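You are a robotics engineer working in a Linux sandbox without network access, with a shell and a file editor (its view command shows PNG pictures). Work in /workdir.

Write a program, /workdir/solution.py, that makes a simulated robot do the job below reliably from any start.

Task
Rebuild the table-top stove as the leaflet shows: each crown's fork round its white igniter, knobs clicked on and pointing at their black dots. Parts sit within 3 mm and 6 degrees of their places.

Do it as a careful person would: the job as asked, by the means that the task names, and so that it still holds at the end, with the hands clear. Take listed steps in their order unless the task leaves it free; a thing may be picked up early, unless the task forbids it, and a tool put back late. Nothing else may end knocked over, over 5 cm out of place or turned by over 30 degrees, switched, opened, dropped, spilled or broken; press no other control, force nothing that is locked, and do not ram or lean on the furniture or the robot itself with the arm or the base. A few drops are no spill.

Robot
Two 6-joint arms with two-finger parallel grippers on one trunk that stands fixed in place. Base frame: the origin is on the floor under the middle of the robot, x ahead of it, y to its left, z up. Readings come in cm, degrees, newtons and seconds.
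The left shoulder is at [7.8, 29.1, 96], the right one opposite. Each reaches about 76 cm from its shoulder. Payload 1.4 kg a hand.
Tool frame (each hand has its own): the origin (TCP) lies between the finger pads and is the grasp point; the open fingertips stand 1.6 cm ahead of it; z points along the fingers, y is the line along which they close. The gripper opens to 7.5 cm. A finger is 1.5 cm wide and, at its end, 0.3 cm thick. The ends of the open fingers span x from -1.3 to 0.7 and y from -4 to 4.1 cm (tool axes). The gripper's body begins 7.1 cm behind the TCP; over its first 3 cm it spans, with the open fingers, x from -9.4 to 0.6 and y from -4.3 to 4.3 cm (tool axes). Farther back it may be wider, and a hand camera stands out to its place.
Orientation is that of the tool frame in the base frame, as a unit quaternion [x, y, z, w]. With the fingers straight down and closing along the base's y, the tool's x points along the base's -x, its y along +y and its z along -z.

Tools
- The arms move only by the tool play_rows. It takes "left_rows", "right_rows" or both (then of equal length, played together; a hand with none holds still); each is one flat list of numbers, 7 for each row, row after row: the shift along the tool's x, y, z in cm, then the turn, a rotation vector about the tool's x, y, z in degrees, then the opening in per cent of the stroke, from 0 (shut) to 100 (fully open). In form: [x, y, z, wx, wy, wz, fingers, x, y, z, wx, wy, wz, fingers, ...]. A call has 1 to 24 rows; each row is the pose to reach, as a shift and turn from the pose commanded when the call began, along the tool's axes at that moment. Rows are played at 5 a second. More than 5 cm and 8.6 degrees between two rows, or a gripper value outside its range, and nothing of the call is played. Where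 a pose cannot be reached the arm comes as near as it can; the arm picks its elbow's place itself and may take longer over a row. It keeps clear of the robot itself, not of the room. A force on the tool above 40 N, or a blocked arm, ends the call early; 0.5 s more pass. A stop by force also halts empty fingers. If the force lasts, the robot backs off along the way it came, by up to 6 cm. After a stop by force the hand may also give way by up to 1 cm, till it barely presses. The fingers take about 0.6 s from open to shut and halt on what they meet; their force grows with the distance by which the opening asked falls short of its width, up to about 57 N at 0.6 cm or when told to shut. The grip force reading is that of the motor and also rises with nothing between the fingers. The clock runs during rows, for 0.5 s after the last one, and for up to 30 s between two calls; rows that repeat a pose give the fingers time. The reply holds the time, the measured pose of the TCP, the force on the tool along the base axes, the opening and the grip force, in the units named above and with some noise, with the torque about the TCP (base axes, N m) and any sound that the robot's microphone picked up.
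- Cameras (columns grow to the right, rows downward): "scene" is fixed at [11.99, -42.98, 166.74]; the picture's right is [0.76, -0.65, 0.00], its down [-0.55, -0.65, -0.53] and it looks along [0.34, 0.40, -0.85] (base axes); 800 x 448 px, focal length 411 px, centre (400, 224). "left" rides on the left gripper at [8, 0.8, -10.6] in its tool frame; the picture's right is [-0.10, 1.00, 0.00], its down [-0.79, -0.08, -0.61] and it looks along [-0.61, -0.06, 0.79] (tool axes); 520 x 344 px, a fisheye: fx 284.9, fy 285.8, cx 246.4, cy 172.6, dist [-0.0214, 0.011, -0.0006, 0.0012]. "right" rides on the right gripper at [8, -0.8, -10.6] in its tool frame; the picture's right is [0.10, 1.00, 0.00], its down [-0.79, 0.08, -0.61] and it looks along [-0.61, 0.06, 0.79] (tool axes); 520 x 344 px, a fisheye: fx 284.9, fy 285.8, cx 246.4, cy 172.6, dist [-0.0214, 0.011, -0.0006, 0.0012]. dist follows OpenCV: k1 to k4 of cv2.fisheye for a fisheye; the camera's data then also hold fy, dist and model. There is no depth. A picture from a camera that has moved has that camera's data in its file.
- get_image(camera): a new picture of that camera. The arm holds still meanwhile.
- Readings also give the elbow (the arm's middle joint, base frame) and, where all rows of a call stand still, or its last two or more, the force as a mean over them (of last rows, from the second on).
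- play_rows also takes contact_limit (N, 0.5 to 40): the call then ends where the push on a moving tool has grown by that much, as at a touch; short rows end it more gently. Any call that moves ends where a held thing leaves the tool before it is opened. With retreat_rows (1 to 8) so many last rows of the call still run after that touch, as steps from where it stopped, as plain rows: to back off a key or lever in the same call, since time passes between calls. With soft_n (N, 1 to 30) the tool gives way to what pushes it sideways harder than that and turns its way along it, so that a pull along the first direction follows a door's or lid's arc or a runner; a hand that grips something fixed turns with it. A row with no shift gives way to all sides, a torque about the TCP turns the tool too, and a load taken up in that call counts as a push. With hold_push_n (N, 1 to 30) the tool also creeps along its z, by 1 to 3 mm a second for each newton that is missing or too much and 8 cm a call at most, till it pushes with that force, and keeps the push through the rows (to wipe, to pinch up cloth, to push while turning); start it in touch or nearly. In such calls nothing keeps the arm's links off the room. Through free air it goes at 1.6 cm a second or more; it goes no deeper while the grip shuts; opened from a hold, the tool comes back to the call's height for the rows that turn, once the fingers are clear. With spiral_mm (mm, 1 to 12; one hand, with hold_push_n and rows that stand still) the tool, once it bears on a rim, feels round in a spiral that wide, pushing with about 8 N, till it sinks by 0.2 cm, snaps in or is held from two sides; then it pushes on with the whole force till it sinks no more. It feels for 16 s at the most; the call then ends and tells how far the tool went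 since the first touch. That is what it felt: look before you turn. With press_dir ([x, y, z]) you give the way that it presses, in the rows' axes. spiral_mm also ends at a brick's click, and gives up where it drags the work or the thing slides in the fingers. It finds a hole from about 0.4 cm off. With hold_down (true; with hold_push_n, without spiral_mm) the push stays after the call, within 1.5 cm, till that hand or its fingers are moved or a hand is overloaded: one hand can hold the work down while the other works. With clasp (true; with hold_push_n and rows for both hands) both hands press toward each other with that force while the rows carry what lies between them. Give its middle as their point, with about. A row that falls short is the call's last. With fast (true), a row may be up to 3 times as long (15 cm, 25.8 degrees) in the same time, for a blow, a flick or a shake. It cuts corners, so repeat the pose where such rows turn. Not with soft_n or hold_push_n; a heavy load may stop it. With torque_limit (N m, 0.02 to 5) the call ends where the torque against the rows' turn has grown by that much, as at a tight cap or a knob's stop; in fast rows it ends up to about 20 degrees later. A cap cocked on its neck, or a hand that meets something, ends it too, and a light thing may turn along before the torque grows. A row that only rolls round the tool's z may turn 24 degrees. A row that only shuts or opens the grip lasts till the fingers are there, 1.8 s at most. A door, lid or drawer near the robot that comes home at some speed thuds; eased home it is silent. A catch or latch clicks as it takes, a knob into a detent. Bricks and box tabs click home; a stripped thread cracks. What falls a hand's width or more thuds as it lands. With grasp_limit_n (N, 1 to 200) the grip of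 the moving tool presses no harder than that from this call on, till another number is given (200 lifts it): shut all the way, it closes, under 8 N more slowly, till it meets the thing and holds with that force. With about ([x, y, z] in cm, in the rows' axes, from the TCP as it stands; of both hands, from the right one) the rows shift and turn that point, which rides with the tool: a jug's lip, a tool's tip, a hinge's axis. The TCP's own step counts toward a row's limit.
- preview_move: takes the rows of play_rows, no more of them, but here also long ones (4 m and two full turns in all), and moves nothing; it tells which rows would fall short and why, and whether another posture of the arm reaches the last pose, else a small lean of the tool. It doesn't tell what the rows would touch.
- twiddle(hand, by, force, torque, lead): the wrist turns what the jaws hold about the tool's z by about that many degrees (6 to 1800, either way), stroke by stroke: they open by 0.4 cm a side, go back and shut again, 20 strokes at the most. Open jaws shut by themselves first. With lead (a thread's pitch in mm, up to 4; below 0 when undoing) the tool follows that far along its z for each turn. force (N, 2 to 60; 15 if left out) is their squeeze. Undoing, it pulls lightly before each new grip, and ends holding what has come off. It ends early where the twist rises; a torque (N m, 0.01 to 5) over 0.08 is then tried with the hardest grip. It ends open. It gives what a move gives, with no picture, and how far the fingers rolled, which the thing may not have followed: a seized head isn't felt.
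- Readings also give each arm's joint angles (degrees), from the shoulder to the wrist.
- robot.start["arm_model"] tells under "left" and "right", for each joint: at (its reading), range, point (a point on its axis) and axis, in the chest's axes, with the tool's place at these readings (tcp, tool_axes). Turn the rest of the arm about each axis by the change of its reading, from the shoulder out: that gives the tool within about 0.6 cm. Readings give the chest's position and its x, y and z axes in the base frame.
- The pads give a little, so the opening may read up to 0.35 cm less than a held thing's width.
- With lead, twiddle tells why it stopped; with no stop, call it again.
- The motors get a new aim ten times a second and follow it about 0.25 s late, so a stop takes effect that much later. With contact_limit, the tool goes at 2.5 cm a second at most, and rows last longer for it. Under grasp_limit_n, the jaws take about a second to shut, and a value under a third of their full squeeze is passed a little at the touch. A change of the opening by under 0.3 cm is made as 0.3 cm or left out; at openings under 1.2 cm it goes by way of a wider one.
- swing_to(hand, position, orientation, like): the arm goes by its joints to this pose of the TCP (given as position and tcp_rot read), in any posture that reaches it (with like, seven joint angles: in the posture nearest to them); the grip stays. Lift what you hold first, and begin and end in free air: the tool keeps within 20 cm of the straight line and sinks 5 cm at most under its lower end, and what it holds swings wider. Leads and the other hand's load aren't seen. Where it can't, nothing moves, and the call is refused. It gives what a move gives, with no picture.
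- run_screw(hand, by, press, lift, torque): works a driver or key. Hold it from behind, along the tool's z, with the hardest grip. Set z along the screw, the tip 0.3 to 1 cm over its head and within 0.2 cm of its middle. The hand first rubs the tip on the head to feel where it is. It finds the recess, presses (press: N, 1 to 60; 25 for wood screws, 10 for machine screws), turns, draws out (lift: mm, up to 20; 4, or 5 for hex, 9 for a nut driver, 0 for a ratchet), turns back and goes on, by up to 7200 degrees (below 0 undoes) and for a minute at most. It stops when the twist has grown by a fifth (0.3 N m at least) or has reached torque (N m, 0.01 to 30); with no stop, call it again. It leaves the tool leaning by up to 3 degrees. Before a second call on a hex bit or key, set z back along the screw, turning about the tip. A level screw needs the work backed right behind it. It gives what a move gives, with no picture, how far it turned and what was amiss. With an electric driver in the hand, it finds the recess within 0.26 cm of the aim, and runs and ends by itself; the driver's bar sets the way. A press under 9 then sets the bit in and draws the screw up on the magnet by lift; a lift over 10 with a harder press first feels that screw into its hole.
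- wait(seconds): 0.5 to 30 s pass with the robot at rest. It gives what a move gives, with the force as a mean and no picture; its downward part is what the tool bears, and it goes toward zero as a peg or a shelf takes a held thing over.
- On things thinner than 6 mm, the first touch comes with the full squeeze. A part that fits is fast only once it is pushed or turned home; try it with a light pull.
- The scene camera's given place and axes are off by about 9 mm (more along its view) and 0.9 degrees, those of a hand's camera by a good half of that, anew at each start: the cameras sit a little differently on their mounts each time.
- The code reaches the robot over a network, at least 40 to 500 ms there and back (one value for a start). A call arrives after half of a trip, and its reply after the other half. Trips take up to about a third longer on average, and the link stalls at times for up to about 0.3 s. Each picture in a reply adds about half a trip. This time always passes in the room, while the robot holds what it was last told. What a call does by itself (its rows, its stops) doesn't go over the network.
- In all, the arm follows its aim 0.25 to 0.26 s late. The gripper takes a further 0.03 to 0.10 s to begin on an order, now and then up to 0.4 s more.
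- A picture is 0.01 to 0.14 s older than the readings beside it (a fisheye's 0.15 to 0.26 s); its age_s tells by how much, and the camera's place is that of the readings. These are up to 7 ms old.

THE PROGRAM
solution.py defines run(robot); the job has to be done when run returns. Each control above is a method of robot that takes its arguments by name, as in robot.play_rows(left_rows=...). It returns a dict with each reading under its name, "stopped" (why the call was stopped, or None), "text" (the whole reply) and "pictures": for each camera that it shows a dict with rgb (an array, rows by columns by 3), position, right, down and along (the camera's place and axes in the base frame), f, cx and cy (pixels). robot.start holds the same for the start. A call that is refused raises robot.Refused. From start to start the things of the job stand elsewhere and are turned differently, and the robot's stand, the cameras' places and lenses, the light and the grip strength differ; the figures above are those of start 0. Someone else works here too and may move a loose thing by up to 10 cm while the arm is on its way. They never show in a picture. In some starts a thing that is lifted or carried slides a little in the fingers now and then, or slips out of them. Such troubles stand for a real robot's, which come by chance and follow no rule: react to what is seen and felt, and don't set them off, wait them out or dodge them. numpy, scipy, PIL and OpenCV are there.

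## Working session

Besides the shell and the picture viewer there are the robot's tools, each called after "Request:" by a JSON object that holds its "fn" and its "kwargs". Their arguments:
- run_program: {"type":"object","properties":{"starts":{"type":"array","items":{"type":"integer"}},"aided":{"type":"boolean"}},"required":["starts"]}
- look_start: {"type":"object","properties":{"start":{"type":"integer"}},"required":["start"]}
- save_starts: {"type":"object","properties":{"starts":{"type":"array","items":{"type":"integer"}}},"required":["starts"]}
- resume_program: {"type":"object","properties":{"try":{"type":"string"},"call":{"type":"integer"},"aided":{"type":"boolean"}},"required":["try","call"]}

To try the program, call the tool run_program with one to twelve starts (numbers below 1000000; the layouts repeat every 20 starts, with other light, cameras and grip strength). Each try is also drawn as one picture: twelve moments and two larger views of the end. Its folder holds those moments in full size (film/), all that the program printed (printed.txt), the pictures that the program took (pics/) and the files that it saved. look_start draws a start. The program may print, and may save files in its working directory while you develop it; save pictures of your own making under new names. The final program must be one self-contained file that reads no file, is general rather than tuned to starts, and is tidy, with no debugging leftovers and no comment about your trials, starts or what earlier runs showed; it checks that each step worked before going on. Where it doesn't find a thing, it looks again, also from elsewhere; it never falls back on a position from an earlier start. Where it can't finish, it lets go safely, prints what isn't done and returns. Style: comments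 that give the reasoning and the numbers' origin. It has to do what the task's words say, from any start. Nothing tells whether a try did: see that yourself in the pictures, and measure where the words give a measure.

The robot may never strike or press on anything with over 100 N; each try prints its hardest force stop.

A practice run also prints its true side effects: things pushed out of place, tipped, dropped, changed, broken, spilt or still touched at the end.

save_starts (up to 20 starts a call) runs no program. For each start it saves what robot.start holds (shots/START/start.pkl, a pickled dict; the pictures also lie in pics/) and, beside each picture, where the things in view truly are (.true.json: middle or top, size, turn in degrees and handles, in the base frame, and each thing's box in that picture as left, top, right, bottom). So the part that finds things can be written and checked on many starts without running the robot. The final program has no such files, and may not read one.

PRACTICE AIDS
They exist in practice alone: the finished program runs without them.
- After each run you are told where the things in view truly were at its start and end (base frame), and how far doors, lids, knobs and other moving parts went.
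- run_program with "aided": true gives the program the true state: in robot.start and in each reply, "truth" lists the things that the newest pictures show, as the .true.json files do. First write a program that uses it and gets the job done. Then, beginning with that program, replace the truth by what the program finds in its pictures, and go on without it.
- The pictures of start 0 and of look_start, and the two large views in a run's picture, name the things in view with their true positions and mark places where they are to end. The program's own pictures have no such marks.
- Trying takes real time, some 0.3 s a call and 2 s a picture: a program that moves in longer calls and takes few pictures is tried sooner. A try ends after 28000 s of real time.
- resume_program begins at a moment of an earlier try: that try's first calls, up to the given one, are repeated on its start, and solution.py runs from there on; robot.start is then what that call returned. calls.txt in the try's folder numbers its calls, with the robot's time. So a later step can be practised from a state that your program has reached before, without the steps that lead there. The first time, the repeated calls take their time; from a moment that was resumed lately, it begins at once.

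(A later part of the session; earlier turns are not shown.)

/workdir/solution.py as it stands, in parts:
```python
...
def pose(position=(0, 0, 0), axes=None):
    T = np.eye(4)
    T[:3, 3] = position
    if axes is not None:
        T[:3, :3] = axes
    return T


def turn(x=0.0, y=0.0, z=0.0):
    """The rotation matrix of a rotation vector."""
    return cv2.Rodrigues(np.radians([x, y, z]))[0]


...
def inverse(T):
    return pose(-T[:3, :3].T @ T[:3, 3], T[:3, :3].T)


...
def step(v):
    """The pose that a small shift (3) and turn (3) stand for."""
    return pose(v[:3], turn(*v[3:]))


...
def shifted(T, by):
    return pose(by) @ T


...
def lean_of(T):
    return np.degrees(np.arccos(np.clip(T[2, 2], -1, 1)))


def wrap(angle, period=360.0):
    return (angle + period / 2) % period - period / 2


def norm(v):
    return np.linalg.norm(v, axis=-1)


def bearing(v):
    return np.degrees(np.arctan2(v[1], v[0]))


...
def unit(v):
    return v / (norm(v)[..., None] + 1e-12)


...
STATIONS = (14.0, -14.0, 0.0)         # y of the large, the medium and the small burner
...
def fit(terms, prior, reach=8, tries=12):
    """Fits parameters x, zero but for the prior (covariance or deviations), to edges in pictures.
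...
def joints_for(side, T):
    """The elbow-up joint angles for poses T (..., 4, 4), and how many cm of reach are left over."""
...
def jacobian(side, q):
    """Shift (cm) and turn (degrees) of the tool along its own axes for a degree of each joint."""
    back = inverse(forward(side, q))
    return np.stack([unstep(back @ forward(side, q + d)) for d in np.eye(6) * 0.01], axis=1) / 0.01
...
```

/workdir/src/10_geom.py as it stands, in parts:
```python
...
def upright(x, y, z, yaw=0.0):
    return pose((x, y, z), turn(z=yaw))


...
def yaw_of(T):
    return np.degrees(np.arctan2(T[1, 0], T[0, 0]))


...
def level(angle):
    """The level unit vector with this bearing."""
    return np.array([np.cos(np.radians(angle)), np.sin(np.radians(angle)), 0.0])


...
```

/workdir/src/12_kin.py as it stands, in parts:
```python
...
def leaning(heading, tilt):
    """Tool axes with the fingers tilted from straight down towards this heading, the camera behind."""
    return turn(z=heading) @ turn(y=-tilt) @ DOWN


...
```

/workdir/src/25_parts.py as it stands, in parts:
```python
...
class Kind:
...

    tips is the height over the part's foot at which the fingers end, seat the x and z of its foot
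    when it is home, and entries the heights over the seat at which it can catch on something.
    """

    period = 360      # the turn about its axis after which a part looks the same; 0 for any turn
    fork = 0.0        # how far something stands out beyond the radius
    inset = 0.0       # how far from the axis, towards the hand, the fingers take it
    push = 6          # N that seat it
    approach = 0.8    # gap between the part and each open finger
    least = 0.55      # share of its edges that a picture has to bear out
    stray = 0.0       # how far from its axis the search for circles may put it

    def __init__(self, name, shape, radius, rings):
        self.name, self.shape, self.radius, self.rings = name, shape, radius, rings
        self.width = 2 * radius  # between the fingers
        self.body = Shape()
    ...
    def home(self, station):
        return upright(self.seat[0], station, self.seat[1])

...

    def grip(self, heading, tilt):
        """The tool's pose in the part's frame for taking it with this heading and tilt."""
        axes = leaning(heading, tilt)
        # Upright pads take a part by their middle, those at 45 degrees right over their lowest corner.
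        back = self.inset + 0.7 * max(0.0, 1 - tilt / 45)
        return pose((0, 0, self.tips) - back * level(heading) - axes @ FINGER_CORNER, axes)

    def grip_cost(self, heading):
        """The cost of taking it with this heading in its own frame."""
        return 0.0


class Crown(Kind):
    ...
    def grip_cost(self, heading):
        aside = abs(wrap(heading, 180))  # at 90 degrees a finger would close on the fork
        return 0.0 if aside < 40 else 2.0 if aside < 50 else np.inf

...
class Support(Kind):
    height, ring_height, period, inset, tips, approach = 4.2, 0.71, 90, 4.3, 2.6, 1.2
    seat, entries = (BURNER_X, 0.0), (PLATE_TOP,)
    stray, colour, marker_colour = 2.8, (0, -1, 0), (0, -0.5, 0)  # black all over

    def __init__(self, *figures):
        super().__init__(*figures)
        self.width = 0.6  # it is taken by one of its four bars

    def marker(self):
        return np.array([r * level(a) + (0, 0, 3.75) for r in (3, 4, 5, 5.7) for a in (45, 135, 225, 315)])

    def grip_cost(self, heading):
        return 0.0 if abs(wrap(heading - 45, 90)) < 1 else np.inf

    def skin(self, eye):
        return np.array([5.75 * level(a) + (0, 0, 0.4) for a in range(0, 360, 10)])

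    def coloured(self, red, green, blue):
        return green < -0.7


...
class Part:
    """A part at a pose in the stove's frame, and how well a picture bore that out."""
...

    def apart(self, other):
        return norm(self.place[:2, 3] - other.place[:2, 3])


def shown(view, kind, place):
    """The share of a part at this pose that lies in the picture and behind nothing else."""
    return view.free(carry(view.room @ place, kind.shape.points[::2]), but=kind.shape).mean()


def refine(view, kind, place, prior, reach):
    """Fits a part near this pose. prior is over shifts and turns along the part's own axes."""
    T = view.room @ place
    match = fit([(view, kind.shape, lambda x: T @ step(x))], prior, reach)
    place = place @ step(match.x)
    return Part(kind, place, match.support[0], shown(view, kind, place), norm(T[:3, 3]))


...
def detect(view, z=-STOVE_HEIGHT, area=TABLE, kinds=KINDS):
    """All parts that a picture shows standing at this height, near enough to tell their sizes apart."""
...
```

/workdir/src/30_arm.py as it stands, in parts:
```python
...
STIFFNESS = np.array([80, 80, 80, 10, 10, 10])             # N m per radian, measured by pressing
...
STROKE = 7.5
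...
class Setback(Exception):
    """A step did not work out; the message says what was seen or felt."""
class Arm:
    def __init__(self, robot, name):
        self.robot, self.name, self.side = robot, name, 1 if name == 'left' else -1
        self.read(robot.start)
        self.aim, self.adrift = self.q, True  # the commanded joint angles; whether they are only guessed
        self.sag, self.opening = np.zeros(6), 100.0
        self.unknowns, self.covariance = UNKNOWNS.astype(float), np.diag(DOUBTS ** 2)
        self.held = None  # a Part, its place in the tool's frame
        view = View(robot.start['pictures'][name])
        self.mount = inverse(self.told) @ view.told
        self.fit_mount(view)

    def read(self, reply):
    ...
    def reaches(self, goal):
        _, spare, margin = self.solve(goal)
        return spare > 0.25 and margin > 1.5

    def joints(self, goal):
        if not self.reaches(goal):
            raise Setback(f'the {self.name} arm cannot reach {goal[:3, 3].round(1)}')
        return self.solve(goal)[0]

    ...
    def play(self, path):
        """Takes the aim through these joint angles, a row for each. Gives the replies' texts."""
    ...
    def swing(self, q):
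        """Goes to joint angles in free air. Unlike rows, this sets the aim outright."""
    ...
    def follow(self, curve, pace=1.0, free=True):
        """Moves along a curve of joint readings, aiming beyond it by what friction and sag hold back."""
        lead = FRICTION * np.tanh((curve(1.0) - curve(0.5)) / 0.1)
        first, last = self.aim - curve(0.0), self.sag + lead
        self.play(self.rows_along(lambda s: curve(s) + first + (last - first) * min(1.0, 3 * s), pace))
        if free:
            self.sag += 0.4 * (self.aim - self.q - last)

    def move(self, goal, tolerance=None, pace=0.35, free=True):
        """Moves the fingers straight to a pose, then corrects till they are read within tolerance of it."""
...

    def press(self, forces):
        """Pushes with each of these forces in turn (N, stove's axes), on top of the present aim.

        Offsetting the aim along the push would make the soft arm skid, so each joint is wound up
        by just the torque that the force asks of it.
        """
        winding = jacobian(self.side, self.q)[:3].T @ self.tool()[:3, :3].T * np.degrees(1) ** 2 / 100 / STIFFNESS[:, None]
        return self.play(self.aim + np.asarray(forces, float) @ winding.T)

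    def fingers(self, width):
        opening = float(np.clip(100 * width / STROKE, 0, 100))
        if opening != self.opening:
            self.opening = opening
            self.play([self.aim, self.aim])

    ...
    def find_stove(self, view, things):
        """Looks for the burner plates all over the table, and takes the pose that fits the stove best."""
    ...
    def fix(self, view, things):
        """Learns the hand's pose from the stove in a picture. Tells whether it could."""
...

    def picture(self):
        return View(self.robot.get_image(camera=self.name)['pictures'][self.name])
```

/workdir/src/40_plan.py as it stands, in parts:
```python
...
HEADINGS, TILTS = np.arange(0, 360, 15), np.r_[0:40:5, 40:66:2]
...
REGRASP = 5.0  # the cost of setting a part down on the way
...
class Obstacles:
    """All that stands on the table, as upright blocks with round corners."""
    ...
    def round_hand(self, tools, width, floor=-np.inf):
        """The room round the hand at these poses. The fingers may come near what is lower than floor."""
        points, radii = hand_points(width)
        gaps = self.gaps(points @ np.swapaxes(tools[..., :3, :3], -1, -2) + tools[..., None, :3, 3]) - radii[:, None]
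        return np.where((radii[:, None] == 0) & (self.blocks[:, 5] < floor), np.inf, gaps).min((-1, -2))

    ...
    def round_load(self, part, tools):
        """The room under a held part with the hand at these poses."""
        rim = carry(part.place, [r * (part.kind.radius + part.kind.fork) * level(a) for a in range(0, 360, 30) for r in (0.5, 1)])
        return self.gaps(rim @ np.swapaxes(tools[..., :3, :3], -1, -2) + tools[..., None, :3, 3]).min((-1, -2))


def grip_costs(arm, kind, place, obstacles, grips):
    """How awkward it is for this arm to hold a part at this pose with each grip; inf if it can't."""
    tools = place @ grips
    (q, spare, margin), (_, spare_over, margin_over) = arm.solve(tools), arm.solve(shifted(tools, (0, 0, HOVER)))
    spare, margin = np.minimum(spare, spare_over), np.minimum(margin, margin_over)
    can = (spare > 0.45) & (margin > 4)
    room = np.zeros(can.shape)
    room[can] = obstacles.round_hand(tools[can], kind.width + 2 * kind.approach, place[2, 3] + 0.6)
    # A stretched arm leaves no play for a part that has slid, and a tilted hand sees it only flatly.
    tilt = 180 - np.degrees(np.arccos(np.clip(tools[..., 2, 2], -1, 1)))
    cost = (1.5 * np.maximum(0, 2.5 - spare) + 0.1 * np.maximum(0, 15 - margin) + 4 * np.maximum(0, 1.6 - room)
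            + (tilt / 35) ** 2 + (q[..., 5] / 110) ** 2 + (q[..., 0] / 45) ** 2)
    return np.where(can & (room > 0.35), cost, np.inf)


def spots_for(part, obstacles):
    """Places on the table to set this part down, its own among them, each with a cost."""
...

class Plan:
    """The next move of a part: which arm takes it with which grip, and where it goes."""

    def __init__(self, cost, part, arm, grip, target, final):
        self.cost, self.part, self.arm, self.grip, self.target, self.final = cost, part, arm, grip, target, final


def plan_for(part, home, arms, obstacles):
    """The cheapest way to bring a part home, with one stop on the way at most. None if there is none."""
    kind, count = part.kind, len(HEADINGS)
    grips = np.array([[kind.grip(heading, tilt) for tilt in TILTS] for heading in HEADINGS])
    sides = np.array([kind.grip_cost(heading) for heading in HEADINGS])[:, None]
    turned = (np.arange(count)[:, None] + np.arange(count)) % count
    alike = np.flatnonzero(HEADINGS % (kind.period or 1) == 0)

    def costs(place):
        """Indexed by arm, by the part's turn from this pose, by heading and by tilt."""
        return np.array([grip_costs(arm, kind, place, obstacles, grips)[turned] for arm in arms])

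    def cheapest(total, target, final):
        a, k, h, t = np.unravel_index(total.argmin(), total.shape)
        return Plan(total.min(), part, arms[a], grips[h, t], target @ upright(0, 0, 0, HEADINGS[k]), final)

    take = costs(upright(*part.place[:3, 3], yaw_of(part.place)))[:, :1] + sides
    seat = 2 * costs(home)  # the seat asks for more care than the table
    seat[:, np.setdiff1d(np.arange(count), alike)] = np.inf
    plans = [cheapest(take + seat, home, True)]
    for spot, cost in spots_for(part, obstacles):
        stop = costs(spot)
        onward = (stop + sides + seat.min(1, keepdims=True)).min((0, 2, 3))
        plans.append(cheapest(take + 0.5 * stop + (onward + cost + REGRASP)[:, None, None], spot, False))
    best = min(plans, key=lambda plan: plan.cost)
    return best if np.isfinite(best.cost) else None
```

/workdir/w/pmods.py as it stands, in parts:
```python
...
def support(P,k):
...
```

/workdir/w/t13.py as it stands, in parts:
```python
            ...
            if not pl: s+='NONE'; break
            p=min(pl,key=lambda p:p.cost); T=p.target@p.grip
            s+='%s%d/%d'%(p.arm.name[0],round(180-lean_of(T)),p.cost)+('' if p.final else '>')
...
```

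```bash
cd /workdir && python - <<'EOF'
p='src/25_parts.py'; s=open(p).read()
s=s.replace('''    def grip(self, heading, tilt):
        """The tool's pose in the part's frame for taking it with this heading and tilt."""
        axes = leaning(heading, tilt)
''','''    def grip(self, heading, tilt, skew=0):
        """The tool's pose in the part's frame for taking it with this heading and tilt."""
        axes = leaning(heading + skew, tilt)
''')
s=s.replace('''    push = 6 ''','''    skews = (0,)      # angles by which the closing fingers may have to swing it into line
    push = 6 ''')
s=s.replace("4.2, 0.71, 90, 4.3, 2.6, 1.2\n","4.2, 0.71, 90, 4.8, 2.6, 1.2\n    skews = (0, -15, 15, -30, 30)\n")
open(p,'w').write(s)
p='src/40_plan.py'; s=open(p).read()
s=s.replace("+ (tilt / 35) ** 2 +","+ (tilt / 35) ** 2 + 0.8 * np.maximum(0, tilt - 52) +")
a=s.index('class Plan:')
s=s[:a]+'''class Plan:
    """The next move of a part: which arm takes it how, and where it goes."""

    def __init__(self, cost, part, arm, heading, tilt, skew, target, final):
        self.cost, self.part, self.arm, self.target, self.final = cost, part, arm, target, final
        self.taking, self.holding = part.kind.grip(heading, tilt, skew), part.kind.grip(heading, tilt)


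def plan_for(part, home, arms, obstacles):
    """The cheapest way to bring a part home, with one stop on the way at most. None if there is none."""
    kind, count = part.kind, len(HEADINGS)
    grips = np.array([[[kind.grip(heading, tilt, skew) for tilt in TILTS] for heading in HEADINGS] for skew in kind.skews])
    sides = np.array([kind.grip_cost(heading) for heading in HEADINGS])[:, None]
    turned = (np.arange(count)[:, None] + np.arange(count)) % count

    def costs(place):
        """Indexed by arm, by the part's turn from this pose, by heading and by tilt."""
        return np.array([grip_costs(arm, kind, place, obstacles, grips[0])[turned] for arm in arms])

    def cheapest(total, target, final):
        a, k, h, t = np.unravel_index(total.argmin(), total.shape)
        return Plan(total.min(), part, arms[a], HEADINGS[h], TILTS[t], kind.skews[takes[a, :, h, t].argmin()],
                    target @ upright(0, 0, 0, HEADINGS[k]), final)

    takes = np.array([grip_costs(arm, kind, part.level(), obstacles, grips) for arm in arms])
    takes += np.abs(kind.skews)[:, None, None] / 6 + sides
    take = takes.min(1, keepdims=True)
    seat = 2 * costs(home)  # the seat asks for more care than the table
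    seat[:, HEADINGS % (kind.period or 1) != 0] = np.inf
    plans = [cheapest(take + seat, home, True)]
    if plans[0].cost > seat.min() + REGRASP:
        for spot, cost in spots_for(part, obstacles):
            stop = costs(spot)
            onward = (stop + sides + seat.min(1, keepdims=True)).min((0, 2, 3))
            plans.append(cheapest(take + 0.5 * stop + (onward + cost + REGRASP)[:, None, None], spot, False))
    best = min(plans, key=lambda plan: plan.cost)
    return best if np.isfinite(best.cost) else None
'''
open(p,'w').write(s)
p='src/25_parts.py'; s=open(p).read()
s=s.replace('''    def apart(self, other):''','''    def level(self):
        return upright(*self.place[:3, 3], yaw_of(self.place))

    def apart(self, other):''')
open(p,'w').write(s)
EOF
cd w && sed -i 's/T=p.target@p.grip/T=p.target@p.holding/; s/+(.. if p.final else .>.)/+("" if np.allclose(p.taking,p.holding) else "s")+("" if p.final else ">")/' t13.py && python t13.py
```

```text
0 l35/3 l10/10>r35/4 l48/7 r15/10>l35/3 r35/4 r48/8 l30/4 r50/6 l35/4 l10/0 r15/1 l25/3 4s
1 l40/6 r10/9>r30/3 r40/4 r10/12>l40/5 r30/2 r40/4 l30/4 l48/15>r40/5 r58/29s>r30/2 r35/4 r15/4 l40/8 7s
2 l25/3 l10/10>r30/3 l35/4 r10/9>l25/2 r30/2 r46/6 l20/3 r30/2 l25/2 l10/0 r10/1 r10/9>l15/2 7s
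3 l35/4 l0/10>r35/3 r46/6 r10/10>l35/4 r35/3 r46/5 l30/4 r30/2 l50/7 l15/1 r15/1 r25/3 4s
4 l25/2 l5/9>r25/2 r40/5 r10/9>l25/3 r25/1 r40/4 l20/3 r40/4 l46/6 l25/3 r15/2 l25/4 6s
5 l44/6 r5/10>r35/3 r42/5 r10/12>l42/6 r35/3 r40/4 l35/5 r40/4 l48/6 l25/3 r10/0 r20/1 3s
6 l35/6 r5/9>r25/2 l44/7 r10/10>l30/3 r25/1 r40/4 l20/3 r30/3 l35/4 l0/4 r15/1 r35/6 7s
7 l0/12>l48/6 l15/12>r44/5 r50/14 r15/13>l48/6 r44/5 r52/9 l42/5 r52/11s l52/8 l25/2 r20/1 r35/3 4s
8 l0/9>l35/3 l5/10>r35/3 r44/6 r10/10>l35/4 r35/3 r46/5 l30/4 r30/2 l40/4 l15/1 r10/0 r25/3 4s
9 r10/30>l54/23 r46/6 r15/12>r48/6 r15/25>l54/19 r44/4 r48/7 l52/7 r52/7 l42/16s>r44/5 l35/4 r20/1 r0/7>r25/2 7s
10 r0/13>l48/6 r5/8>r30/2 r40/4 r48/13 r30/2 r40/4 l42/6 r30/2 l52/10 l25/3 r10/1 r25/2 3s
11 l35/4 r30/8 r35/4 r48/8 r25/1 r35/3 l25/4 r30/2 l40/5 l10/1 r10/0 r0/3 5s
12 l44/5 l10/12>r48/6 l50/10 r15/12>l44/5 r48/6 r10/15>l52/9 l40/5 r42/4 l46/5 l35/4 r25/2 l35/5 5s
13 l5/7>l20/1 r35/5 l30/4 r20/9>l25/2 r35/3 r50/7 l15/2 l35/4 r50/8 l10/0 r15/1 l10/2 5s
14 l5/8>l30/3 l0/10>r35/4 l40/6 r15/10>l30/3 r35/4 r48/10 l30/4 r42/7s l40/4 l15/0 r15/1 l20/3 5s
15 r35/13>l40/4 r5/10>r30/3 r42/5 r10/12>l40/5 r35/3 r40/4 l35/5 r30/2 l50/12s l20/2 r10/0 r20/2 3s
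16 l35/4 r30/6 r30/3 r46/6 r25/1 r30/3 l25/4 r30/2 l40/5 l15/4 r20/1 r15/2 2s
17 l20/1 r5/12>r35/3 l30/5 r30/9>l20/1 r35/3 l35/5 l10/2 l35/4 r50/10 l10/1 r10/1 l0/2 3s
18 r48/8 r10/9>r30/2 r35/4 r48/7 r30/2 r35/3 l40/6 r44/6 r50/11s r30/3 r10/1 r30/6 6s
19 l35/3 l0/10>r35/4 l44/6 r10/10>l35/4 r35/3 r48/8 l30/4 r40/4 l42/5 l15/1 r15/1 l25/3 4s
```

```bash
cd /workdir && python - <<'EOF'
p='src/30_arm.py'; s=open(p).read()
a=s.index('    def press('); b=s.index('    def fingers(')
s=s[:a]+'''    def press(self, forces):
        """Pushes with each of these forces in turn (N, stove's axes), on top of the aim without a push.

        Offsetting the aim along the push would make the soft arm skid, so each joint is wound up
        by just the torque that the force asks of it.
        """
        give = jacobian(self.side, self.q)[:3].T @ self.tool()[:3, :3].T * np.degrees(1) ** 2 / 100 / STIFFNESS[:, None]
        windings = np.asarray(forces, float) @ give.T
        slack, self.winding = self.aim - self.winding, windings[-1]
        return self.play(slack + windings)

'''+s[b:]
s=s.replace("self.sag, self.opening = np.zeros(6), 100.0","self.sag, self.winding, self.opening = np.zeros(6), np.zeros(6), 100.0")
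s=s.replace("self.aim, self.adrift = self.q, True\n                raise","self.aim, self.winding, self.adrift = self.q, np.zeros(6), True\n                raise")
s=s.replace('''    def picture(self):''','''    def fit_load(self, view):
        """Finds how the held part sits in the fingers. Tells whether it could."""
        hand, part = inverse(self.mount), self.held
        # Between two flat pads a part can slide along them and turn, but hardly move across them.
        along = unit(np.cross((0, 1, 0), part.place[:3, 2]))
        pads = pose((0, 0, 0.5), np.c_[along, (0, 1, 0), np.cross(along, (0, 1, 0))])
        rest = inverse(pads) @ part.place
        for prior, reach, tries in (((0.2, 0.1, 0.2, 0.7, 2, 3), 9, 20), ((0.7, 0.1, 0.7, 1, 10, 8), 26, 80)):
            match = fit([(view, part.kind.shape, lambda x: hand @ pads @ step(x) @ rest)], prior, reach, tries)
            self.last_load = match
            if match.support[0] > 0.55:
                part.place = pads @ step(match.x) @ rest
                return True
        return False

    def picture(self):''')
open(p,'w').write(s)
EOF
cat > src/50_job.py <<'EOF'


# ----------------------------------------------------------------------------------------------
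# The job.
# ----------------------------------------------------------------------------------------------

# The leaflet's order: crowns, discs, pan supports, knobs.
STEPS = [*zip(CROWNS, STATIONS), *zip(DISCS, STATIONS), *itertools.product((SUPPORT, KNOB), STATIONS)]

# Places of the left hand to look from (x, y, z, heading, tilt); the right hand's are their mirror images.
OVERVIEWS = [(38, 10, 104, -12, 15), (42, 14, 100, -30, 25), (40, 22, 102, -20, 20), (36, 4, 102, -30, 10)]  # base frame
LOOKOUTS = [(-13, 9, 13, -10, 10), (-8, 27, 14, 12, 22), (-6, 8, 11, -20, 40)]  # stove's frame
REST = (28, 42, 100, 0, 0)  # base frame: beside the table, out of the other arm's way

# Shifts (along and across the hand's heading) for further tries at a seat. A low camera tells
# distances less well than directions, so these go mainly along the heading.
PECKS = [(0, 0), (0.12, 0), (-0.12, 0), (0, 0.1), (0, -0.1), (0.24, 0), (-0.24, 0)]


def mirrored(side, x, y, z, heading, tilt):
    return pose((x, side * y, z), leaning(side * heading, tilt))


def raised(T, height):
    return shifted(T, (0, 0, height))


def misfit(part, target):
    """How far a part is off a pose: sideways, in height, in lean and in turn."""
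    off = inverse(target) @ part.place
    return norm(off[:2, 3]), off[2, 3], lean_of(off), abs(wrap(yaw_of(off), part.kind.period)) if part.kind.period else 0.0


class Job:
    def __init__(self, robot):
        self.arms = [Arm(robot, 'left'), Arm(robot, 'right')]
        self.active = None  # the arm that is over the table
        self.loose, self.seated = [], []

    def obstacles(self, but=None):
        return Obstacles([part for part in self.loose + self.seated if part is not but])

    # Getting about

    def travel(self, arm, q):
        """Goes to joint readings q, in an arch that is just high enough to clear everything."""
        if self.active not in (None, arm):
            self.park()
        self.active = arm
        if arm.adrift:
            arm.swing(arm.q)
        start, obstacles, ways = arm.q, self.obstacles(), []
        for arch in (0, 3, 6, 10, 15, 22):
            def curve(s, arch=arch):
                return start + s * (q - start) + arch * (1 - (2 * s - 1) ** 4) * np.array([0, -1, 0, 0.7, 0, 0])
            tools = np.array([arm.tool(curve(s)) for s in np.linspace(0, 1, 31)])
            room = obstacles.round_hand(tools, max(arm.width, arm.opening * STROKE / 100))
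            if arm.held:
                room = np.minimum(room, obstacles.round_load(arm.held, tools))
            # The soft joints lag by a cm or so, which matters less where the hand is slow: at both ends.
            ends = [room[i] - 0.3 + 0.2 * norm(tools[:, :2, 3] - tools[i, :2, 3]) for i in (0, -1)]
            ways.append((min(0.0, (room - np.minimum(2.2, np.minimum(*ends))).min()) - 0.02 * arch, curve))
        arm.follow(max(ways, key=lambda way: way[0])[1])

    def park(self):
        arm = self.active
        if arm:
            self.travel(arm, joints_for(arm.side, mirrored(arm.side, *REST))[0])
            self.active = None

    def rise(self, arm, height):
        """Lifts the hand straight up, drawing it in a little if the arm is too stretched for that."""
        tool = arm.tool()
        goals = [shifted(tool, (-back, 0, height)) for back in (0, 0.3, 0.6, 1.2)]
        arm.move(next(filter(arm.reaches, goals), goals[0]), pace=0.5)

    # Looking

    def look(self, arm):
        view = arm.picture()
        view.fixed = arm.fix(view, self.seated)
        return view

    def scan(self, view):
        """Brings the list of loose parts up to date with a picture. Gives the parts that it shows."""
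        found = detect(view)
        for old in list(self.loose):
            rivals = [new for new in found if new.apart(old) < 0.8 * (new.kind.radius + old.kind.radius)]
            same = [new for new in rivals if type(new.kind) is type(old.kind) and new.apart(old) < 1.5]
            if same and old.distance < 0.75 * same[0].distance and old.turn_seen >= same[0].turn_seen:
                found.remove(same[0])  # the nearer look tells more
            elif rivals or (shown(view, old.kind, old.place) > 0.85 and norm((view.room @ old.place)[:3, 3]) < 32):
                if same and old.turn_seen and not same[0].turn_seen:
                    same[0].place = upright(*same[0].place[:3, 3], yaw_of(old.place))
                self.loose.remove(old)
        self.loose += found
        return found

    def get_bearings(self, arm):
        """Finds the stove with this arm's camera, from one high place after another."""
        self.park()
        for place in OVERVIEWS:
            arm.swing(joints_for(arm.side, mirrored(arm.side, *place))[0])
            self.active = arm
            view = arm.picture()
            if arm.find_stove(view, self.seated) and arm.fix(view, self.seated):
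                self.scan(view)
                return
        raise Setback(f'the {arm.name} camera does not find the stove')

    def look_round(self, arm, wanted=None):
        """Looks over this arm's half of the table, till a wanted kind of part shows."""
        for place in LOOKOUTS:
            goal = mirrored(arm.side, *place)
            if arm.reaches(goal) and not any(part.kind is wanted for part in self.loose):
                self.travel(arm, arm.joints(goal))
                self.scan(self.look(arm))

    def close_up(self, view, part):
        """The part as a near picture shows it; its size there also tells the table's height."""
        near = refine(view, part.kind, part.level(), (0.25, 0.25, 0.25, 0.7, 0.7, 3), 10)
        if near.support < 0.5:
            raise Setback(f'the {part.kind.name} is not where it was')
        part.place = near.level()

    def inspect(self, arm):
        """Looks at the held part and at the stove in one picture. Gives the part in the stove's frame."""
        kind = arm.held.kind
        if not arm.grips(kind):
            raise Setback(f'the {kind.name} is no longer in the grip')
        if not arm.fit_load(self.look(arm)):
            raise Setback(f'the {kind.name} cannot be made out in the grip')
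        return Part(kind, arm.tool() @ arm.held.place)

    # Handling

    def take(self, plan):
        arm, part, kind = plan.arm, plan.part, plan.part.kind
        arm.opening = min(100.0, 100 * (kind.width + 2 * kind.approach) / STROKE)
        self.travel(arm, arm.joints(raised(part.level() @ plan.taking, HOVER)))
        view = self.look(arm)
        part.distance = np.inf
        same = [new for new in self.scan(view) if new.kind is kind and new.apart(part) < 1.2 and misfit(new, part.place)[3] < 12]
        if not same:
            self.loose = [other for other in self.loose if other is not part]
            raise Setback(f'the {kind.name} does not lie as it was seen before')
        part = same[0]
        self.close_up(view, part)
        arm.move(raised(part.place @ plan.taking, 0.3), 0.15)
        self.close_up(self.look(arm), part)
        arm.move(part.place @ plan.taking, 0.08)
        place = inverse(arm.tool()) @ part.place @ plan.taking @ inverse(plan.holding)
        arm.fingers(0)
        if not arm.grips(kind):
            raise Setback(f'the fingers closed to {arm.width} cm, which is not the {kind.name}')
        self.loose.remove(part)
        arm.held = Part(kind, place)
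        self.rise(arm, HOVER)

    def let_go(self, arm):
        kind, arm.held = arm.held.kind, None
        arm.fingers(kind.width + 1.4 * kind.approach)
        self.rise(arm, HOVER)

    def set_down(self, arm, spot):
        kind = arm.held.kind
        self.travel(arm, arm.joints(raised(spot, HOVER) @ inverse(arm.held.place)))
        self.inspect(arm)
        arm.move(raised(spot, 0.6) @ inverse(arm.held.place), 0.2)
        arm.move(raised(spot, -0.4) @ inverse(arm.held.place), pace=0.15, free=False)
        arm.press([(0, 0, -2), (0, 0, -2), (0, 0, 0)])
        self.loose.append(Part(kind, upright(*(arm.tool() @ arm.held.place)[:2, 3], spot[2, 3], yaw_of(spot))))
        self.let_go(arm)

    def line_up(self, arm, target):
        """Holds the part at a pose over its seat, to within about half the play that the seat leaves."""
        for _ in range(4):
            arm.move(target @ inverse(arm.held.place), 0.04, pace=0.2)
            aside, above, lean, turned = misfit(self.inspect(arm), target)
            if aside < 0.07 and abs(above) < 0.25 and lean < 1.5 and turned < 1.5:
                return

    def push_in(self, arm, target):
        """Lowers the part into its seat and rubs it in lightly. Gives how high it stays."""
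        arm.move(raised(target, -0.1) @ inverse(arm.held.place), pace=0.1, free=False)
        rub = [1.5 * level(a) + (0, 0, -5) for a in range(0, 360, 45)]
        arm.press([(0, 0, -2), (0, 0, -4), *rub, (0, 0, -5), (0, 0, -3), (0, 0, -1)])
        return misfit(self.inspect(arm), target)[1]

    def click(self, arm):
        """Presses a knob harder step by step, till it is heard to click."""
        force = 1
        for more in (10, 16, 22, 27, 32):
            text = arm.press([(0, 0, -f) for f in (*np.linspace(force, more, 5)[1:], more)])
            force = more
            if 'click' in text:
                break
        arm.press([(0, 0, -f) for f in np.linspace(force, 1, 10)[1:]])

    def seat(self, arm, home):
        kind = arm.held.kind
        self.travel(arm, arm.joints(raised(home, HOVER - 0.5) @ inverse(arm.held.place)))
        self.inspect(arm)
        heading = turn(z=bearing(-arm.tool()[:3, 0]))
        for peck in PECKS:
            target = shifted(home, heading[:, :2] @ peck)
            for entry in kind.entries:
                self.line_up(arm, raised(target, entry + 0.35))
            above = self.push_in(arm, target)
            if kind is KNOB and above < kind.entries[0] - 0.25:
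                self.click(arm)
                above = misfit(self.inspect(arm), home)[1]
            arm.press([(0, 0, 0)])
            if above < 0.22:
                break
            self.rise(arm, 1.0)
        else:
            raise Setback(f'the {kind.name} does not go into its seat')
        self.let_go(arm)
        part = refine(self.look(arm), kind, home, (0.15, 0.15, 0.15, 2, 2, 3), 8)
        self.seated.append(part)
        print(f'{kind.name} seated, off by', np.round(misfit(part, home), 2))

    def recover(self):
        """Gets the working hand empty and clear."""
        arm = self.active
        if arm.held and arm.grips(arm.held.kind):
            self.rise(arm, HOVER)
            raise RuntimeError('holding')
        arm.held = None
        arm.fingers(min(STROKE, arm.width + 1.5))
        self.rise(arm, 2)

    def bring(self, kind, home):
        for _ in range(8):
            try:
                for arm in self.arms:
                    self.look_round(arm, kind)
                plans = [plan_for(part, home, self.arms, self.obstacles(part)) for part in self.loose if part.kind is kind]
                plan = min(filter(None, plans), key=lambda plan: plan.cost, default=None)
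                if not plan:
                    return False
                self.take(plan)
                if plan.final:
                    self.seat(plan.arm, plan.target)
                    return True
                self.set_down(plan.arm, plan.target)
            except Setback as setback:
                print(f'Setback: {setback}.')
                self.recover()
        return False

    def rebuild(self):
        for arm in self.arms[::-1]:
            self.get_bearings(arm)
            self.look_round(arm)
        for kind, station in STEPS:
            if not self.bring(kind, kind.home(station)):
                print(f'Not done: {kind.name} at {station}')
        self.park()


def run(robot):
    Job(robot).rebuild()
EOF
cat > w/dbg.py <<'EOF'


# ---- development logging (not part of the final program) ----
import pickle, time, traceback, functools
LOG = []; CTX = []; NPIC = [0]; NCALL = [0]; LAST = {}
np.set_printoptions(precision=2, suppress=True, linewidth=200)
def P(*a): print('  ' * len(CTX) + ' '.join(str(x) for x in a))
def _wrap(cls, name, before=None, after=None, nest=False):
    f = getattr(cls, name, None)
    if f is None: return
    def g(*a, **k):
        if before: before(*a, **k)
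        if nest: CTX.append(name)
        try: r = f(*a, **k)
        finally:
            if nest: CTX.pop()
        if after: after(r, *a, **k)
        return r
    setattr(cls, name, g)
class Spy:
    def __init__(s, robot): s._r = robot; s.start = robot.start; s.Refused = robot.Refused
    def __getattr__(s, n):
        f = getattr(s._r, n)
        def g(**k):
            r = f(**k); NCALL[0] += 1
            if n == 'get_image': NPIC[0] += 1
            if 'time' in r: LAST['r'] = r
            if 'truth' in r: LAST['truth'] = r['truth']
            t = r.get('text', '')
            for line in t.split('\n'):
                if 'sound' in line.lower() or 'heard' in line.lower(): P('SOUND', line[:160])
            if r.get('stopped'): P('STOP', r['stopped'])
            return r
        return g
def _fix(r, arm, view, things):
    m = arm.last_fix; LOG.append(dict(n=NPIC[0], call=NCALL[0], hand=arm.name, ctx=list(CTX), room=view.room, mount=arm.mount, width=arm.width, tool=arm.tool(), q=arm.q, aim=arm.aim,
        things=[(KINDS.index(p.kind), p.place) for p in things], held=arm.held and (KINDS.index(arm.held.kind), arm.held.place), truth=LAST.get('truth'), fixed=r, sup=m.support[0], cnt=m.count[0], u=arm.unknowns.copy()))
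    LAST['fix'] = '#%d c%d fix%s %.2f/%d d%.2f' % (NPIC[0], NCALL[0], '' if r else ' NO', m.support[0], m.count[0], norm(m.x[:3]))
    if not arm.held: P(LAST['fix'])
_wrap(Arm, 'fix', after=_fix)
def _load(r, arm, view, *a):
    m = arm.last_load; T = arm.tool() @ arm.held.place; LOG[-1]['held'] = (KINDS.index(arm.held.kind), arm.held.place)
    P(LAST['fix'], 'load%s %.2f/%d' % ('' if r else ' NO', m.support[0], m.count[0]), m.x, 'at', T[:3, 3], 'lean %.1f yaw %.1f w %.2f' % (lean_of(T), yaw_of(T), arm.width))
_wrap(Arm, 'fit_load', after=_load)
def _scan(r, job, view, *a):
    LOG[-1]['found'] = [(KINDS.index(p.kind), p.place) for p in r]; P('loose', len(job.loose), ' '.join('%s(%.0f,%.0f)' % (''.join(w[0] for w in p.kind.name.split()), *p.place[:2, 3]) for p in job.loose))
_wrap(Job, 'scan', after=_scan)
_wrap(Job, 'close_up', after=lambda r, job, view, part: (LOG[-1].update(found=[(KINDS.index(part.kind), part.place)]), P('close', part.place[:3, 3], '%.1f' % yaw_of(part.place))))
_wrap(Job, 'take', nest=True, before=lambda job, p: P('TAKE', p.part.kind.name, p.arm.name, p.part.place[:2, 3], 'tilt %d head %d cost %.1f' % (180 - lean_of(p.holding), bearing(-(p.part.place @ p.taking)[:3, 0]), p.cost), 'final' if p.final else p.target[:2, 3], 'c%d' % NCALL[0]))
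for n in ('seat', 'set_down', 'recover', 'look_round', 'get_bearings', 'click', 'push_in'): _wrap(Job, n, nest=True, before=(lambda n: lambda *a, **k: n != 'look_round' and P(n, 'c%d' % NCALL[0]))(n))
_wrap(Arm, 'press', after=lambda r, arm, f: P('press %.0f' % -f[-1][2], (arm.tool() @ arm.held.place)[:3, 3] if arm.held else '', LAST['r'].get(arm.name + '_mean force', LAST['r'][arm.name + '_ft_force'])))
_run = run
def run(robot):
    t0 = time.time()
    try: _run(Spy(robot))
    except Exception: print(traceback.format_exc())
    finally:
        pickle.dump(dict(log=LOG, truth=robot.start.get('truth')), open('log.pkl', 'wb'))
        print('calls', NCALL[0], 'pics', NPIC[0], 'robot time', LAST['r']['time'], 'real %.0f' % (time.time() - t0))
EOF
cat > mk.sh <<'EOF'
#!/bin/sh
cd /workdir && cat src/*.py w/dbg.py $* > solution.py && python -m py_compile solution.py
EOF
chmod +x mk.sh && ./mk.sh && wc solution.py
```

```text
 1400  8915 68851 solution.py
```

Request:
{"fn": "run_program", "kwargs": {"starts": [11], "aided": true}}

```text
start 11: the program ran to its end; ended at 297 s after 206 calls; force stops 0; side effects: th lid large is still touched; picture: runs/008_start11/film.png
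truly, at the start (base frame, cm): table-top stove middle [56.4, -6.1, 77.4], turned -91.0 degrees; large burner crown middle [38.0, 3.0, 74.8], turned -163.0 degrees; large burner disc middle [51.1, -34.8, 74.6], turned -124.0 degrees; pan support middle [65.8, 27.7, 76.1], turned 138.0 degrees; small burner crown middle [40.3, -13.6, 74.8], turned -159.0 degrees; small burner disc middle [40.5, -41.7, 74.6], turned -46.0 degrees; pan support middle [64.6, -37.0, 76.1], turned 88.0 degrees; medium burner crown middle [37.7, -6.1, 74.8], turned 91.0 degrees; medium burner disc middle [47.7, -44.9, 74.6], turned 96.0 degrees; pan support middle [41.1, 26.0, 76.1], turned -39.0 degrees; red stove knob middle [38.1, 11.7, 75.2], turned -75.0 degrees; red stove knob middle [34.5, -21.6, 75.2], turned 106.0 degrees; red stove knob middle [38.2, -31.9, 75.2], turned -20.0 degrees
truly, at the end (base frame, cm): table-top stove middle [56.4, -6.1, 77.4], turned -91.0 degrees; large burner crown middle [59.0, 7.8, 80.2], turned -91.0 degrees; large burner disc middle [58.6, 7.2, 88.0], turned -109.0 degrees; pan support middle [65.8, 27.7, 76.1], turned 138.0 degrees; small burner crown middle [58.8, -6.1, 80.2], turned -90.0 degrees; small burner disc middle [40.5, -41.7, 74.6], turned -46.0 degrees; pan support middle [64.6, -37.0, 76.1], turned 88.0 degrees; medium burner crown middle [58.7, -20.2, 80.2], turned -91.0 degrees; medium burner disc middle [47.7, -44.9, 74.6], turned 96.0 degrees; pan support middle [41.1, 26.0, 76.1], turned -39.0 degrees; red stove knob middle [38.1, 11.7, 75.2], turned -75.0 degrees; red stove knob middle [34.5, -21.6, 75.2], turned 106.0 degrees; red stove knob middle [38.2, -31.9, 75.2], turned -20.0 degrees; leaflet middle [79.4, -6.0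, 87.3], turned -90.0 degrees
9  2.41] lean 0.3 yaw 0.1 w 3.70
  #37 c171 fix 0.72/434 d0.10 load 0.81/139 [ 0.01 -0.   -0.   -0.01 -0.06 -0.06] at [ 3.05 -0.04  2.36] lean 0.1 yaw -0.3 w 3.70
  #38 c178 fix 0.72/428 d0.13 load 0.81/136 [-0.02 -0.    0.01 -0.05 -0.24 -0.12] at [ 2.94 -0.04  1.82] lean 0.1 yaw -0.1 w 3.70
  #39 c182 fix 0.73/423 d0.07 load 0.80/134 [-0.02  0.    0.01  0.04 -0.05  0.05] at [ 2.98 -0.03  1.59] lean 0.2 yaw 0.0 w 3.70
  push_in c182
    press 1 [3.01 0.08 0.5 ] [-3.2, -1.7, 0.7]
    #40 c185 fix 0.73/434 d0.08 load 0.84/93 [ 0.02 -0.   -0.   -0.13 -0.3  -0.21] at [3.09 0.07 0.57] lean 0.4 yaw -0.4 w 3.70
  press 0 [3.13 0.03 0.6 ] [-2.9, -0.9, 0.3]
  #41 c189 fix 0.65/467 d0.14
small crown seated, off by [0.03 0.01 0.39 0.01]
TAKE large disc right [ -5.15 -28.68] tilt 48 head 15 cost 10.2 final c189
  #42 c191 fix 0.59/505 d0.38
  loose 9 md(-8,-39) ps(9,34) ps(-16,32) k(-19,18) sd(-16,-36) k(-22,-16) k(-18,-26) ps(8,-31) ld(-5,-29)
  close [ -5.09 -28.66  -4.8 ] 0.0
  #43 c197 fix NO 0.76/70 d0.18
  close [ -5.13 -28.53  -4.79] 0.0
seat c203
  #44 c205 fix 0.72/206 d0.30 load NO 0.52/63 [-0.27  0.05  0.05 -0.08 -0.16  1.89] at [ 2.22 13.3   4.65] lean 1.5 yaw 15.4 w 5.77
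Setback: the large disc cannot be made out in the grip.
recover c205
Traceback (most recent call last):
  File "solution.py", line 1322, in bring
    self.seat(plan.arm, plan.target)
    ~~~~~~~~~^^^^^^^^^^^^^^^^^^^^^^^
  File "solution.py", line 1355, in g
    try: r = f(*a, **k)
             ~^^^^^^^^^
  File "solution.py", line 1280, in seat
    self.inspect(arm)
    ~~~~~~~~~~~~^^^^^
  File "solution.py", line 1209, in inspect
    raise Setback(f'the {kind.name} cannot be made out in the grip')
<run_path>.Setback: the large disc cannot be made out in the grip

During handling of the above exception, another exception occurred:

Traceback (most recent call last):
  File "solution.py", line 1396, in run
    try: _run(Spy(robot))
         ~~~~^^^^^^^^^^^^
  File "solution.py", line 1341, in run
    Job(robot).rebuild()
    ~~~~~~~~~~~~~~~~~~^^
  File "solution.py", line 1335, in rebuild
    if not self.bring(kind, kind.home(station)):
           ~~~~~~~~~~^^^^^^^^^^^^^^^^^^^^^^^^^^
  File "solution.py", line 1327, in bring
    self.recover()
    ~~~~~~~~~~~~^^
  File "solution.py", line 1355, in g
    try: r = f(*a, **k)
             ~^^^^^^^^^
  File "solution.py", line 1306, in recover
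    raise RuntimeError('holding')
RuntimeError: holding

calls 206 pics 44 robot time 296.7 real 453
```

```bash
cd /workdir && head -c 9000 runs/008_start11/printed.txt; ls runs/008_start11 runs/008_start11/pics | head -30
```

```text
get_bearings c0
  #1 c2 fix 0.63/1025 d0.01
  loose 3 k(-19,18) lc(-18,8) ld(-5,-29)
  #2 c4 fix 0.68/732 d0.18
  loose 7 ps(9,-31) ps(-16,32) k(-19,18) lc(-18,8) ld(-5,-29) sc(-16,-8) mc(-19,-0)
  #3 c6 fix 0.70/683 d0.28
  loose 8 ps(-16,32) k(-19,18) lc(-18,8) sc(-16,-8) mc(-19,-0) ps(9,-31) ld(-5,-29) md(-8,-39)
  #4 c8 fix 0.72/906 d0.34
  loose 8 ps(-16,32) k(-19,18) lc(-18,8) sc(-16,-8) mc(-19,-0) ps(9,-31) ld(-5,-29) md(-8,-39)
get_bearings c8
  #5 c11 fix 0.72/1018 d0.01
  loose 9 ps(-16,32) k(-19,18) lc(-18,8) sc(-16,-8) mc(-19,-0) ps(9,-31) ld(-5,-29) md(-8,-39) k(-22,-16)
  #6 c13 fix 0.78/739 d0.36
  loose 10 ps(-16,32) k(-19,18) lc(-18,8) ps(9,-31) ld(-5,-29) md(-8,-39) k(-22,-16) ps(9,34) mc(-19,-0) sc(-16,-8)
  #7 c15 fix 0.78/525 d0.42
  loose 10 ps(-16,32) k(-19,18) lc(-18,8) ps(9,-31) ld(-5,-29) md(-8,-39) k(-22,-16) mc(-19,-0) sc(-16,-8) ps(9,34)
  #8 c17 fix 0.80/885 d0.14
  loose 10 ps(-16,32) k(-19,18) lc(-18,8) ps(9,-31) ld(-5,-29) md(-8,-39) k(-22,-16) mc(-19,-0) sc(-16,-8) ps(9,34)
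TAKE large crown left [-18.32   8.36] tilt 30 head -88 cost 4.1 final c17
  #9 c19 fix 0.74/360 d0.15
  loose 11 ps(-16,32) k(-19,18) ps(9,-31) ld(-5,-29) md(-8,-39) ps(9,34) sc(-16,-8) lc(-21,10) mc(-19,-0) k(-18,-27) k(-22,-16)
Setback: the large crown does not lie as it was seen before.
recover c19
TAKE large crown left [-20.53  10.41] tilt 30 head -87 cost 3.7 final c21
  #10 c23 fix 0.73/381 d0.22
  loose 11 ps(-16,32) k(-19,18) ps(9,-31) ld(-5,-29) md(-8,-39) ps(9,34) sc(-16,-8) lc(-21,10) mc(-19,-0) k(-22,-15) k(-18,-26)
  close [-20.57  10.41  -4.79] -72.9
  #11 c26 fix 0.74/229 d0.08
  close [-20.54  10.35  -4.79] -72.9
seat c34
  #12 c36 fix 0.82/515 d0.25 load 0.78/143 [-0.03  0.05  0.06 -0.25 -0.23  0.14] at [ 2.5  13.86  4.11] lean 0.9 yaw -0.3 w 5.38
  #13 c43 fix 0.84/446 d0.12 load 0.79/143 [ 0.02  0.   -0.01  0.01  0.18  0.17] at [ 3.09 14.09  2.39] lean 0.3 yaw 0.3 w 5.38
  #14 c50 fix 0.82/461 d0.13 load 0.78/143 [-0.01 -0.    0.    0.03 -0.   -0.06] at [ 3.15 14.05  2.71] lean 0.3 yaw 0.0 w 5.38
  #15 c57 fix 0.84/466 d0.07 load 0.78/143 [-0.    0.    0.   -0.01  0.03  0.06] at [ 2.92 13.97  2.4 ] lean 0.4 yaw 0.0 w 5.38
  #16 c60 fix 0.83/464 d0.10 load 0.78/143 [-0.    0.    0.    0.02 -0.07  0.07] at [ 2.96 13.95  2.41] lean 0.1 yaw 0.1 w 5.38
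  #17 c67 fix 0.82/433 d0.05 load 0.76/138 [ 0.01 -0.   -0.   -0.02  0.09 -0.16] at [ 2.9  14.01  1.44] lean 0.4 yaw -0.3 w 5.38
  #18 c74 fix 0.81/437 d0.04 load 0.77/141 [-0.01 -0.    0.01  0.05  0.02  0.08] at [ 2.98 13.96  1.73] lean 0.2 yaw 0.1 w 5.38
  push_in c74
    press 1 [ 2.94 13.85  0.46] [-4.0, 1.3, 0.2]
    #19 c77 fix 0.83/409 d0.19 load 0.84/98 [ 0.01 -0.   -0.   -0.02  0.03  0.2 ] at [ 3.04 13.96  0.58] lean 0.2 yaw 0.2 w 5.38
  press 0 [ 3.13 14.05  0.71] [1.1, -1.1, 1.6]
  #20 c81 fix 0.77/532 d0.08
large crown seated, off by [0.03 0.03 0.3  0.39]
TAKE medium crown right [-19.36  -0.11] tilt 30 head 139 cost 8.9 final c81
  #21 c84 fix NO 0.68/63 d0.21
  loose 10 ps(9,-31) ld(-5,-29) md(-8,-39) ps(9,34) sc(-16,-8) k(-18,-26) ps(-16,32) mc(-19,-0) k(-19,18) k(-22,-16)
  close [-19.26  -0.44  -4.66] -178.4
  #22 c88 fix NO 0.70/31 d0.99
  close [-19.14  -0.52  -4.69] -178.5
seat c94
  #23 c97 fix 0.70/284 d0.26 load 0.83/141 [ 0.01  0.02 -0.02  0.17 -0.88  0.04] at [  2.87 -13.98   4.05] lean 0.5 yaw 0.3 w 4.49
  #24 c104 fix 0.71/278 d0.11 load 0.84/141 [-0.    0.    0.    0.07 -0.1   0.14] at [  3.21 -14.1    2.61] lean 0.6 yaw 0.0 w 4.49
  #25 c111 fix 0.72/286 d0.04 load 0.85/141 [ 0.01  0.   -0.01 -0.01 -0.02 -0.03] at [  3.13 -13.95   2.61] lean 0.2 yaw 0.3 w 4.49
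  #26 c118 fix 0.71/274 d0.03 load 0.85/141 [-0.01  0.    0.01  0.02 -0.06  0.13] at [  2.93 -14.07   2.38] lean 0.2 yaw 0.0 w 4.49
  #27 c125 fix 0.71/272 d0.11 load 0.84/141 [-0.   -0.    0.    0.02  0.08  0.01] at [  2.91 -14.06   2.25] lean 0.2 yaw -0.1 w 4.49
  #28 c132 fix 0.72/270 d0.04 load 0.83/140 [-0.01 -0.    0.01 -0.03 -0.03 -0.05] at [  3.07 -14.03   1.9 ] lean 0.2 yaw -0.1 w 4.49
  #29 c136 fix 0.73/264 d0.04 load 0.82/138 [ 0.    0.   -0.   -0.05  0.08  0.02] at [  2.96 -13.97   1.66] lean 0.3 yaw 0.0 w 4.49
  push_in c136
    press 1 [  3.05 -14.09   0.61] [-0.6, -0.1, -0.1]
    #30 c139 fix 0.70/254 d0.03 load 0.85/93 [ 0.02 -0.   -0.02  0.06  0.06  0.46] at [  3.06 -14.07   0.58] lean 0.1 yaw 0.3 w 4.49
  press 0 [  3.04 -13.87   0.61] [3.1, 2.0, 2.2]
  #31 c143 fix 0.61/277 d0.06
medium crown seated, off by [0.05 0.01 0.58 0.15]
TAKE small crown right [-15.85  -8.17] tilt 35 head -38 cost 4.5 final c143
  #32 c145 fix 0.67/514 d0.18
  loose 10 ps(9,-31) ld(-5,-29) md(-8,-39) ps(9,34) ps(-16,32) k(-19,18) sd(-16,-36) k(-22,-16) k(-18,-26) sc(-16,-8)
  close [-15.78  -8.24  -4.83] -68.5
  #33 c148 fix 0.54/381 d0.07
  close [-15.78  -8.22  -4.74] -68.1
seat c151
  #34 c153 fix 0.70/477 d0.22 load 0.81/139 [-0.05  0.03 -0.01 -0.04 -0.11 -0.08] at [2.51 0.04 4.38] lean 0.6 yaw 0.2 w 3.70
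  #35 c160 fix 0.73/437 d0.04 load 0.81/139 [-0.01  0.    0.   -0.01 -0.09 -0.23] at [ 3.01 -0.08  2.43] lean 0.1 yaw -0.2 w 3.70
  #36 c167 fix 0.73/439 d0.08 load 0.81/139 [-0.01 -0.    0.   -0.05  0.12  0.06] at [ 2.95 -0.09  2.41] lean 0.3 yaw 0.1 w 3.70
  #37 c171 fix 0.72/434 d0.10 load 0.81/139 [ 0.01 -0.   -0.   -0.01 -0.06 -0.06] at [ 3.05 -0.04  2.36] lean 0.1 yaw -0.3 w 3.70
  #38 c178 fix 0.72/428 d0.13 load 0.81/136 [-0.02 -0.    0.01 -0.05 -0.24 -0.12] at [ 2.94 -0.04  1.82] lean 0.1 yaw -0.1 w 3.70
  #39 c182 fix 0.73/423 d0.07 load 0.80/134 [-0.02  0.    0.01  0.04 -0.05  0.05] at [ 2.98 -0.03  1.59] lean 0.2 yaw 0.0 w 3.70
  push_in c182
    press 1 [3.01 0.08 0.5 ] [-3.2, -1.7, 0.7]
    #40 c185 fix 0.73/434 d0.08 load 0.84/93 [ 0.02 -0.   -0.   -0.13 -0.3  -0.21] at [3.09 0.07 0.57] lean 0.4 yaw -0.4 w 3.70
  press 0 [3.13 0.03 0.6 ] [-2.9, -0.9, 0.3]
  #41 c189 fix 0.65/467 d0.14
small crown seated, off by [0.03 0.01 0.39 0.01]
TAKE large disc right [ -5.15 -28.68] tilt 48 head 15 cost 10.2 final c189
  #42 c191 fix 0.59/505 d0.38
  loose 9 md(-8,-39) ps(9,34) ps(-16,32) k(-19,18) sd(-16,-36) k(-22,-16) k(-18,-26) ps(8,-31) ld(-5,-29)
  close [ -5.09 -28.66  -4.8 ] 0.0
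  #43 c197 fix NO 0.76/70 d0.18
  close [ -5.13 -28.53  -4.79] 0.0
seat c203
  #44 c205 fix 0.72/206 d0.30 load NO 0.52/63 [-0.27  0.05  0.05 -0.08 -0.16  1.89] at [ 2.22 13.3   4.65] lean 1.5 yaw 15.4 w 5.77
Setback: the large disc cannot be made out in the grip.
recover c205
Traceback (most recent call last):
  File "solution.py", line 1322, in bring
    self.seat(plan.arm, plan.target)
    ~~~~~~~~~^^^^^^^^^^^^^^^^^^^^^^^
  File "solution.py", line 1355, in g
    try: r = f(*a, **k)
             ~^^^^^^^^^
  File "solution.py", line 1280, in seat
    self.inspect(arm)
    ~~~~~~~~~~~~^^^^^
  File "solution.py", line 1209, in inspect
    raise Setback(f'the {kind.name} cannot be made out in the grip')
<run_path>.Setback: the large disc cannot be made out in the grip

During handling of the above exception, another exception occurred:

Traceback (most recent call last):
  File "solution.py", line 1396, in run
    try: _run(Spy(robot))
         ~~~~^^^^^^^^^^^^
  File "solution.py", line 1341, in run
    Job(robot).rebuild()
    ~~~~~~~~~~~~~~~~~~^^
  File "solution.py", line 1335, in rebuild
    if not self.bring(kind, kind.home(station)):
           ~~~~~~~~~~^^^^^^^^^^^^^^^^^^^^^^^^^^
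  File "solution.py", line 1327, in bring
    self.recover()
    ~~~~~~~~~~~~^^
  File "solution.py", line 1355, in g
    try: r = f(*a, **k)
             ~^^^^^^^^^
  File "solution.py", line 1306, in recover
    raise RuntimeError('holding')
RuntimeError: holding

calls 206 pics 44 robot time 296.7 real 453
runs/008_start11:
calls.txt
film
film.png
log.pkl
pics
printed.txt
solution.py

runs/008_start11/pics:
000_left.json
000_left.png
000_right.json
000_right.png
000_scene.json
000_scene.png
002_right.json
002_right.png
005_right.json
005_right.png
007_right.json
007_right.png
010_right.json
010_right.png
014_left.json
014_left.png
017_left.json
017_left.png
019_left.json
019_left.png
```

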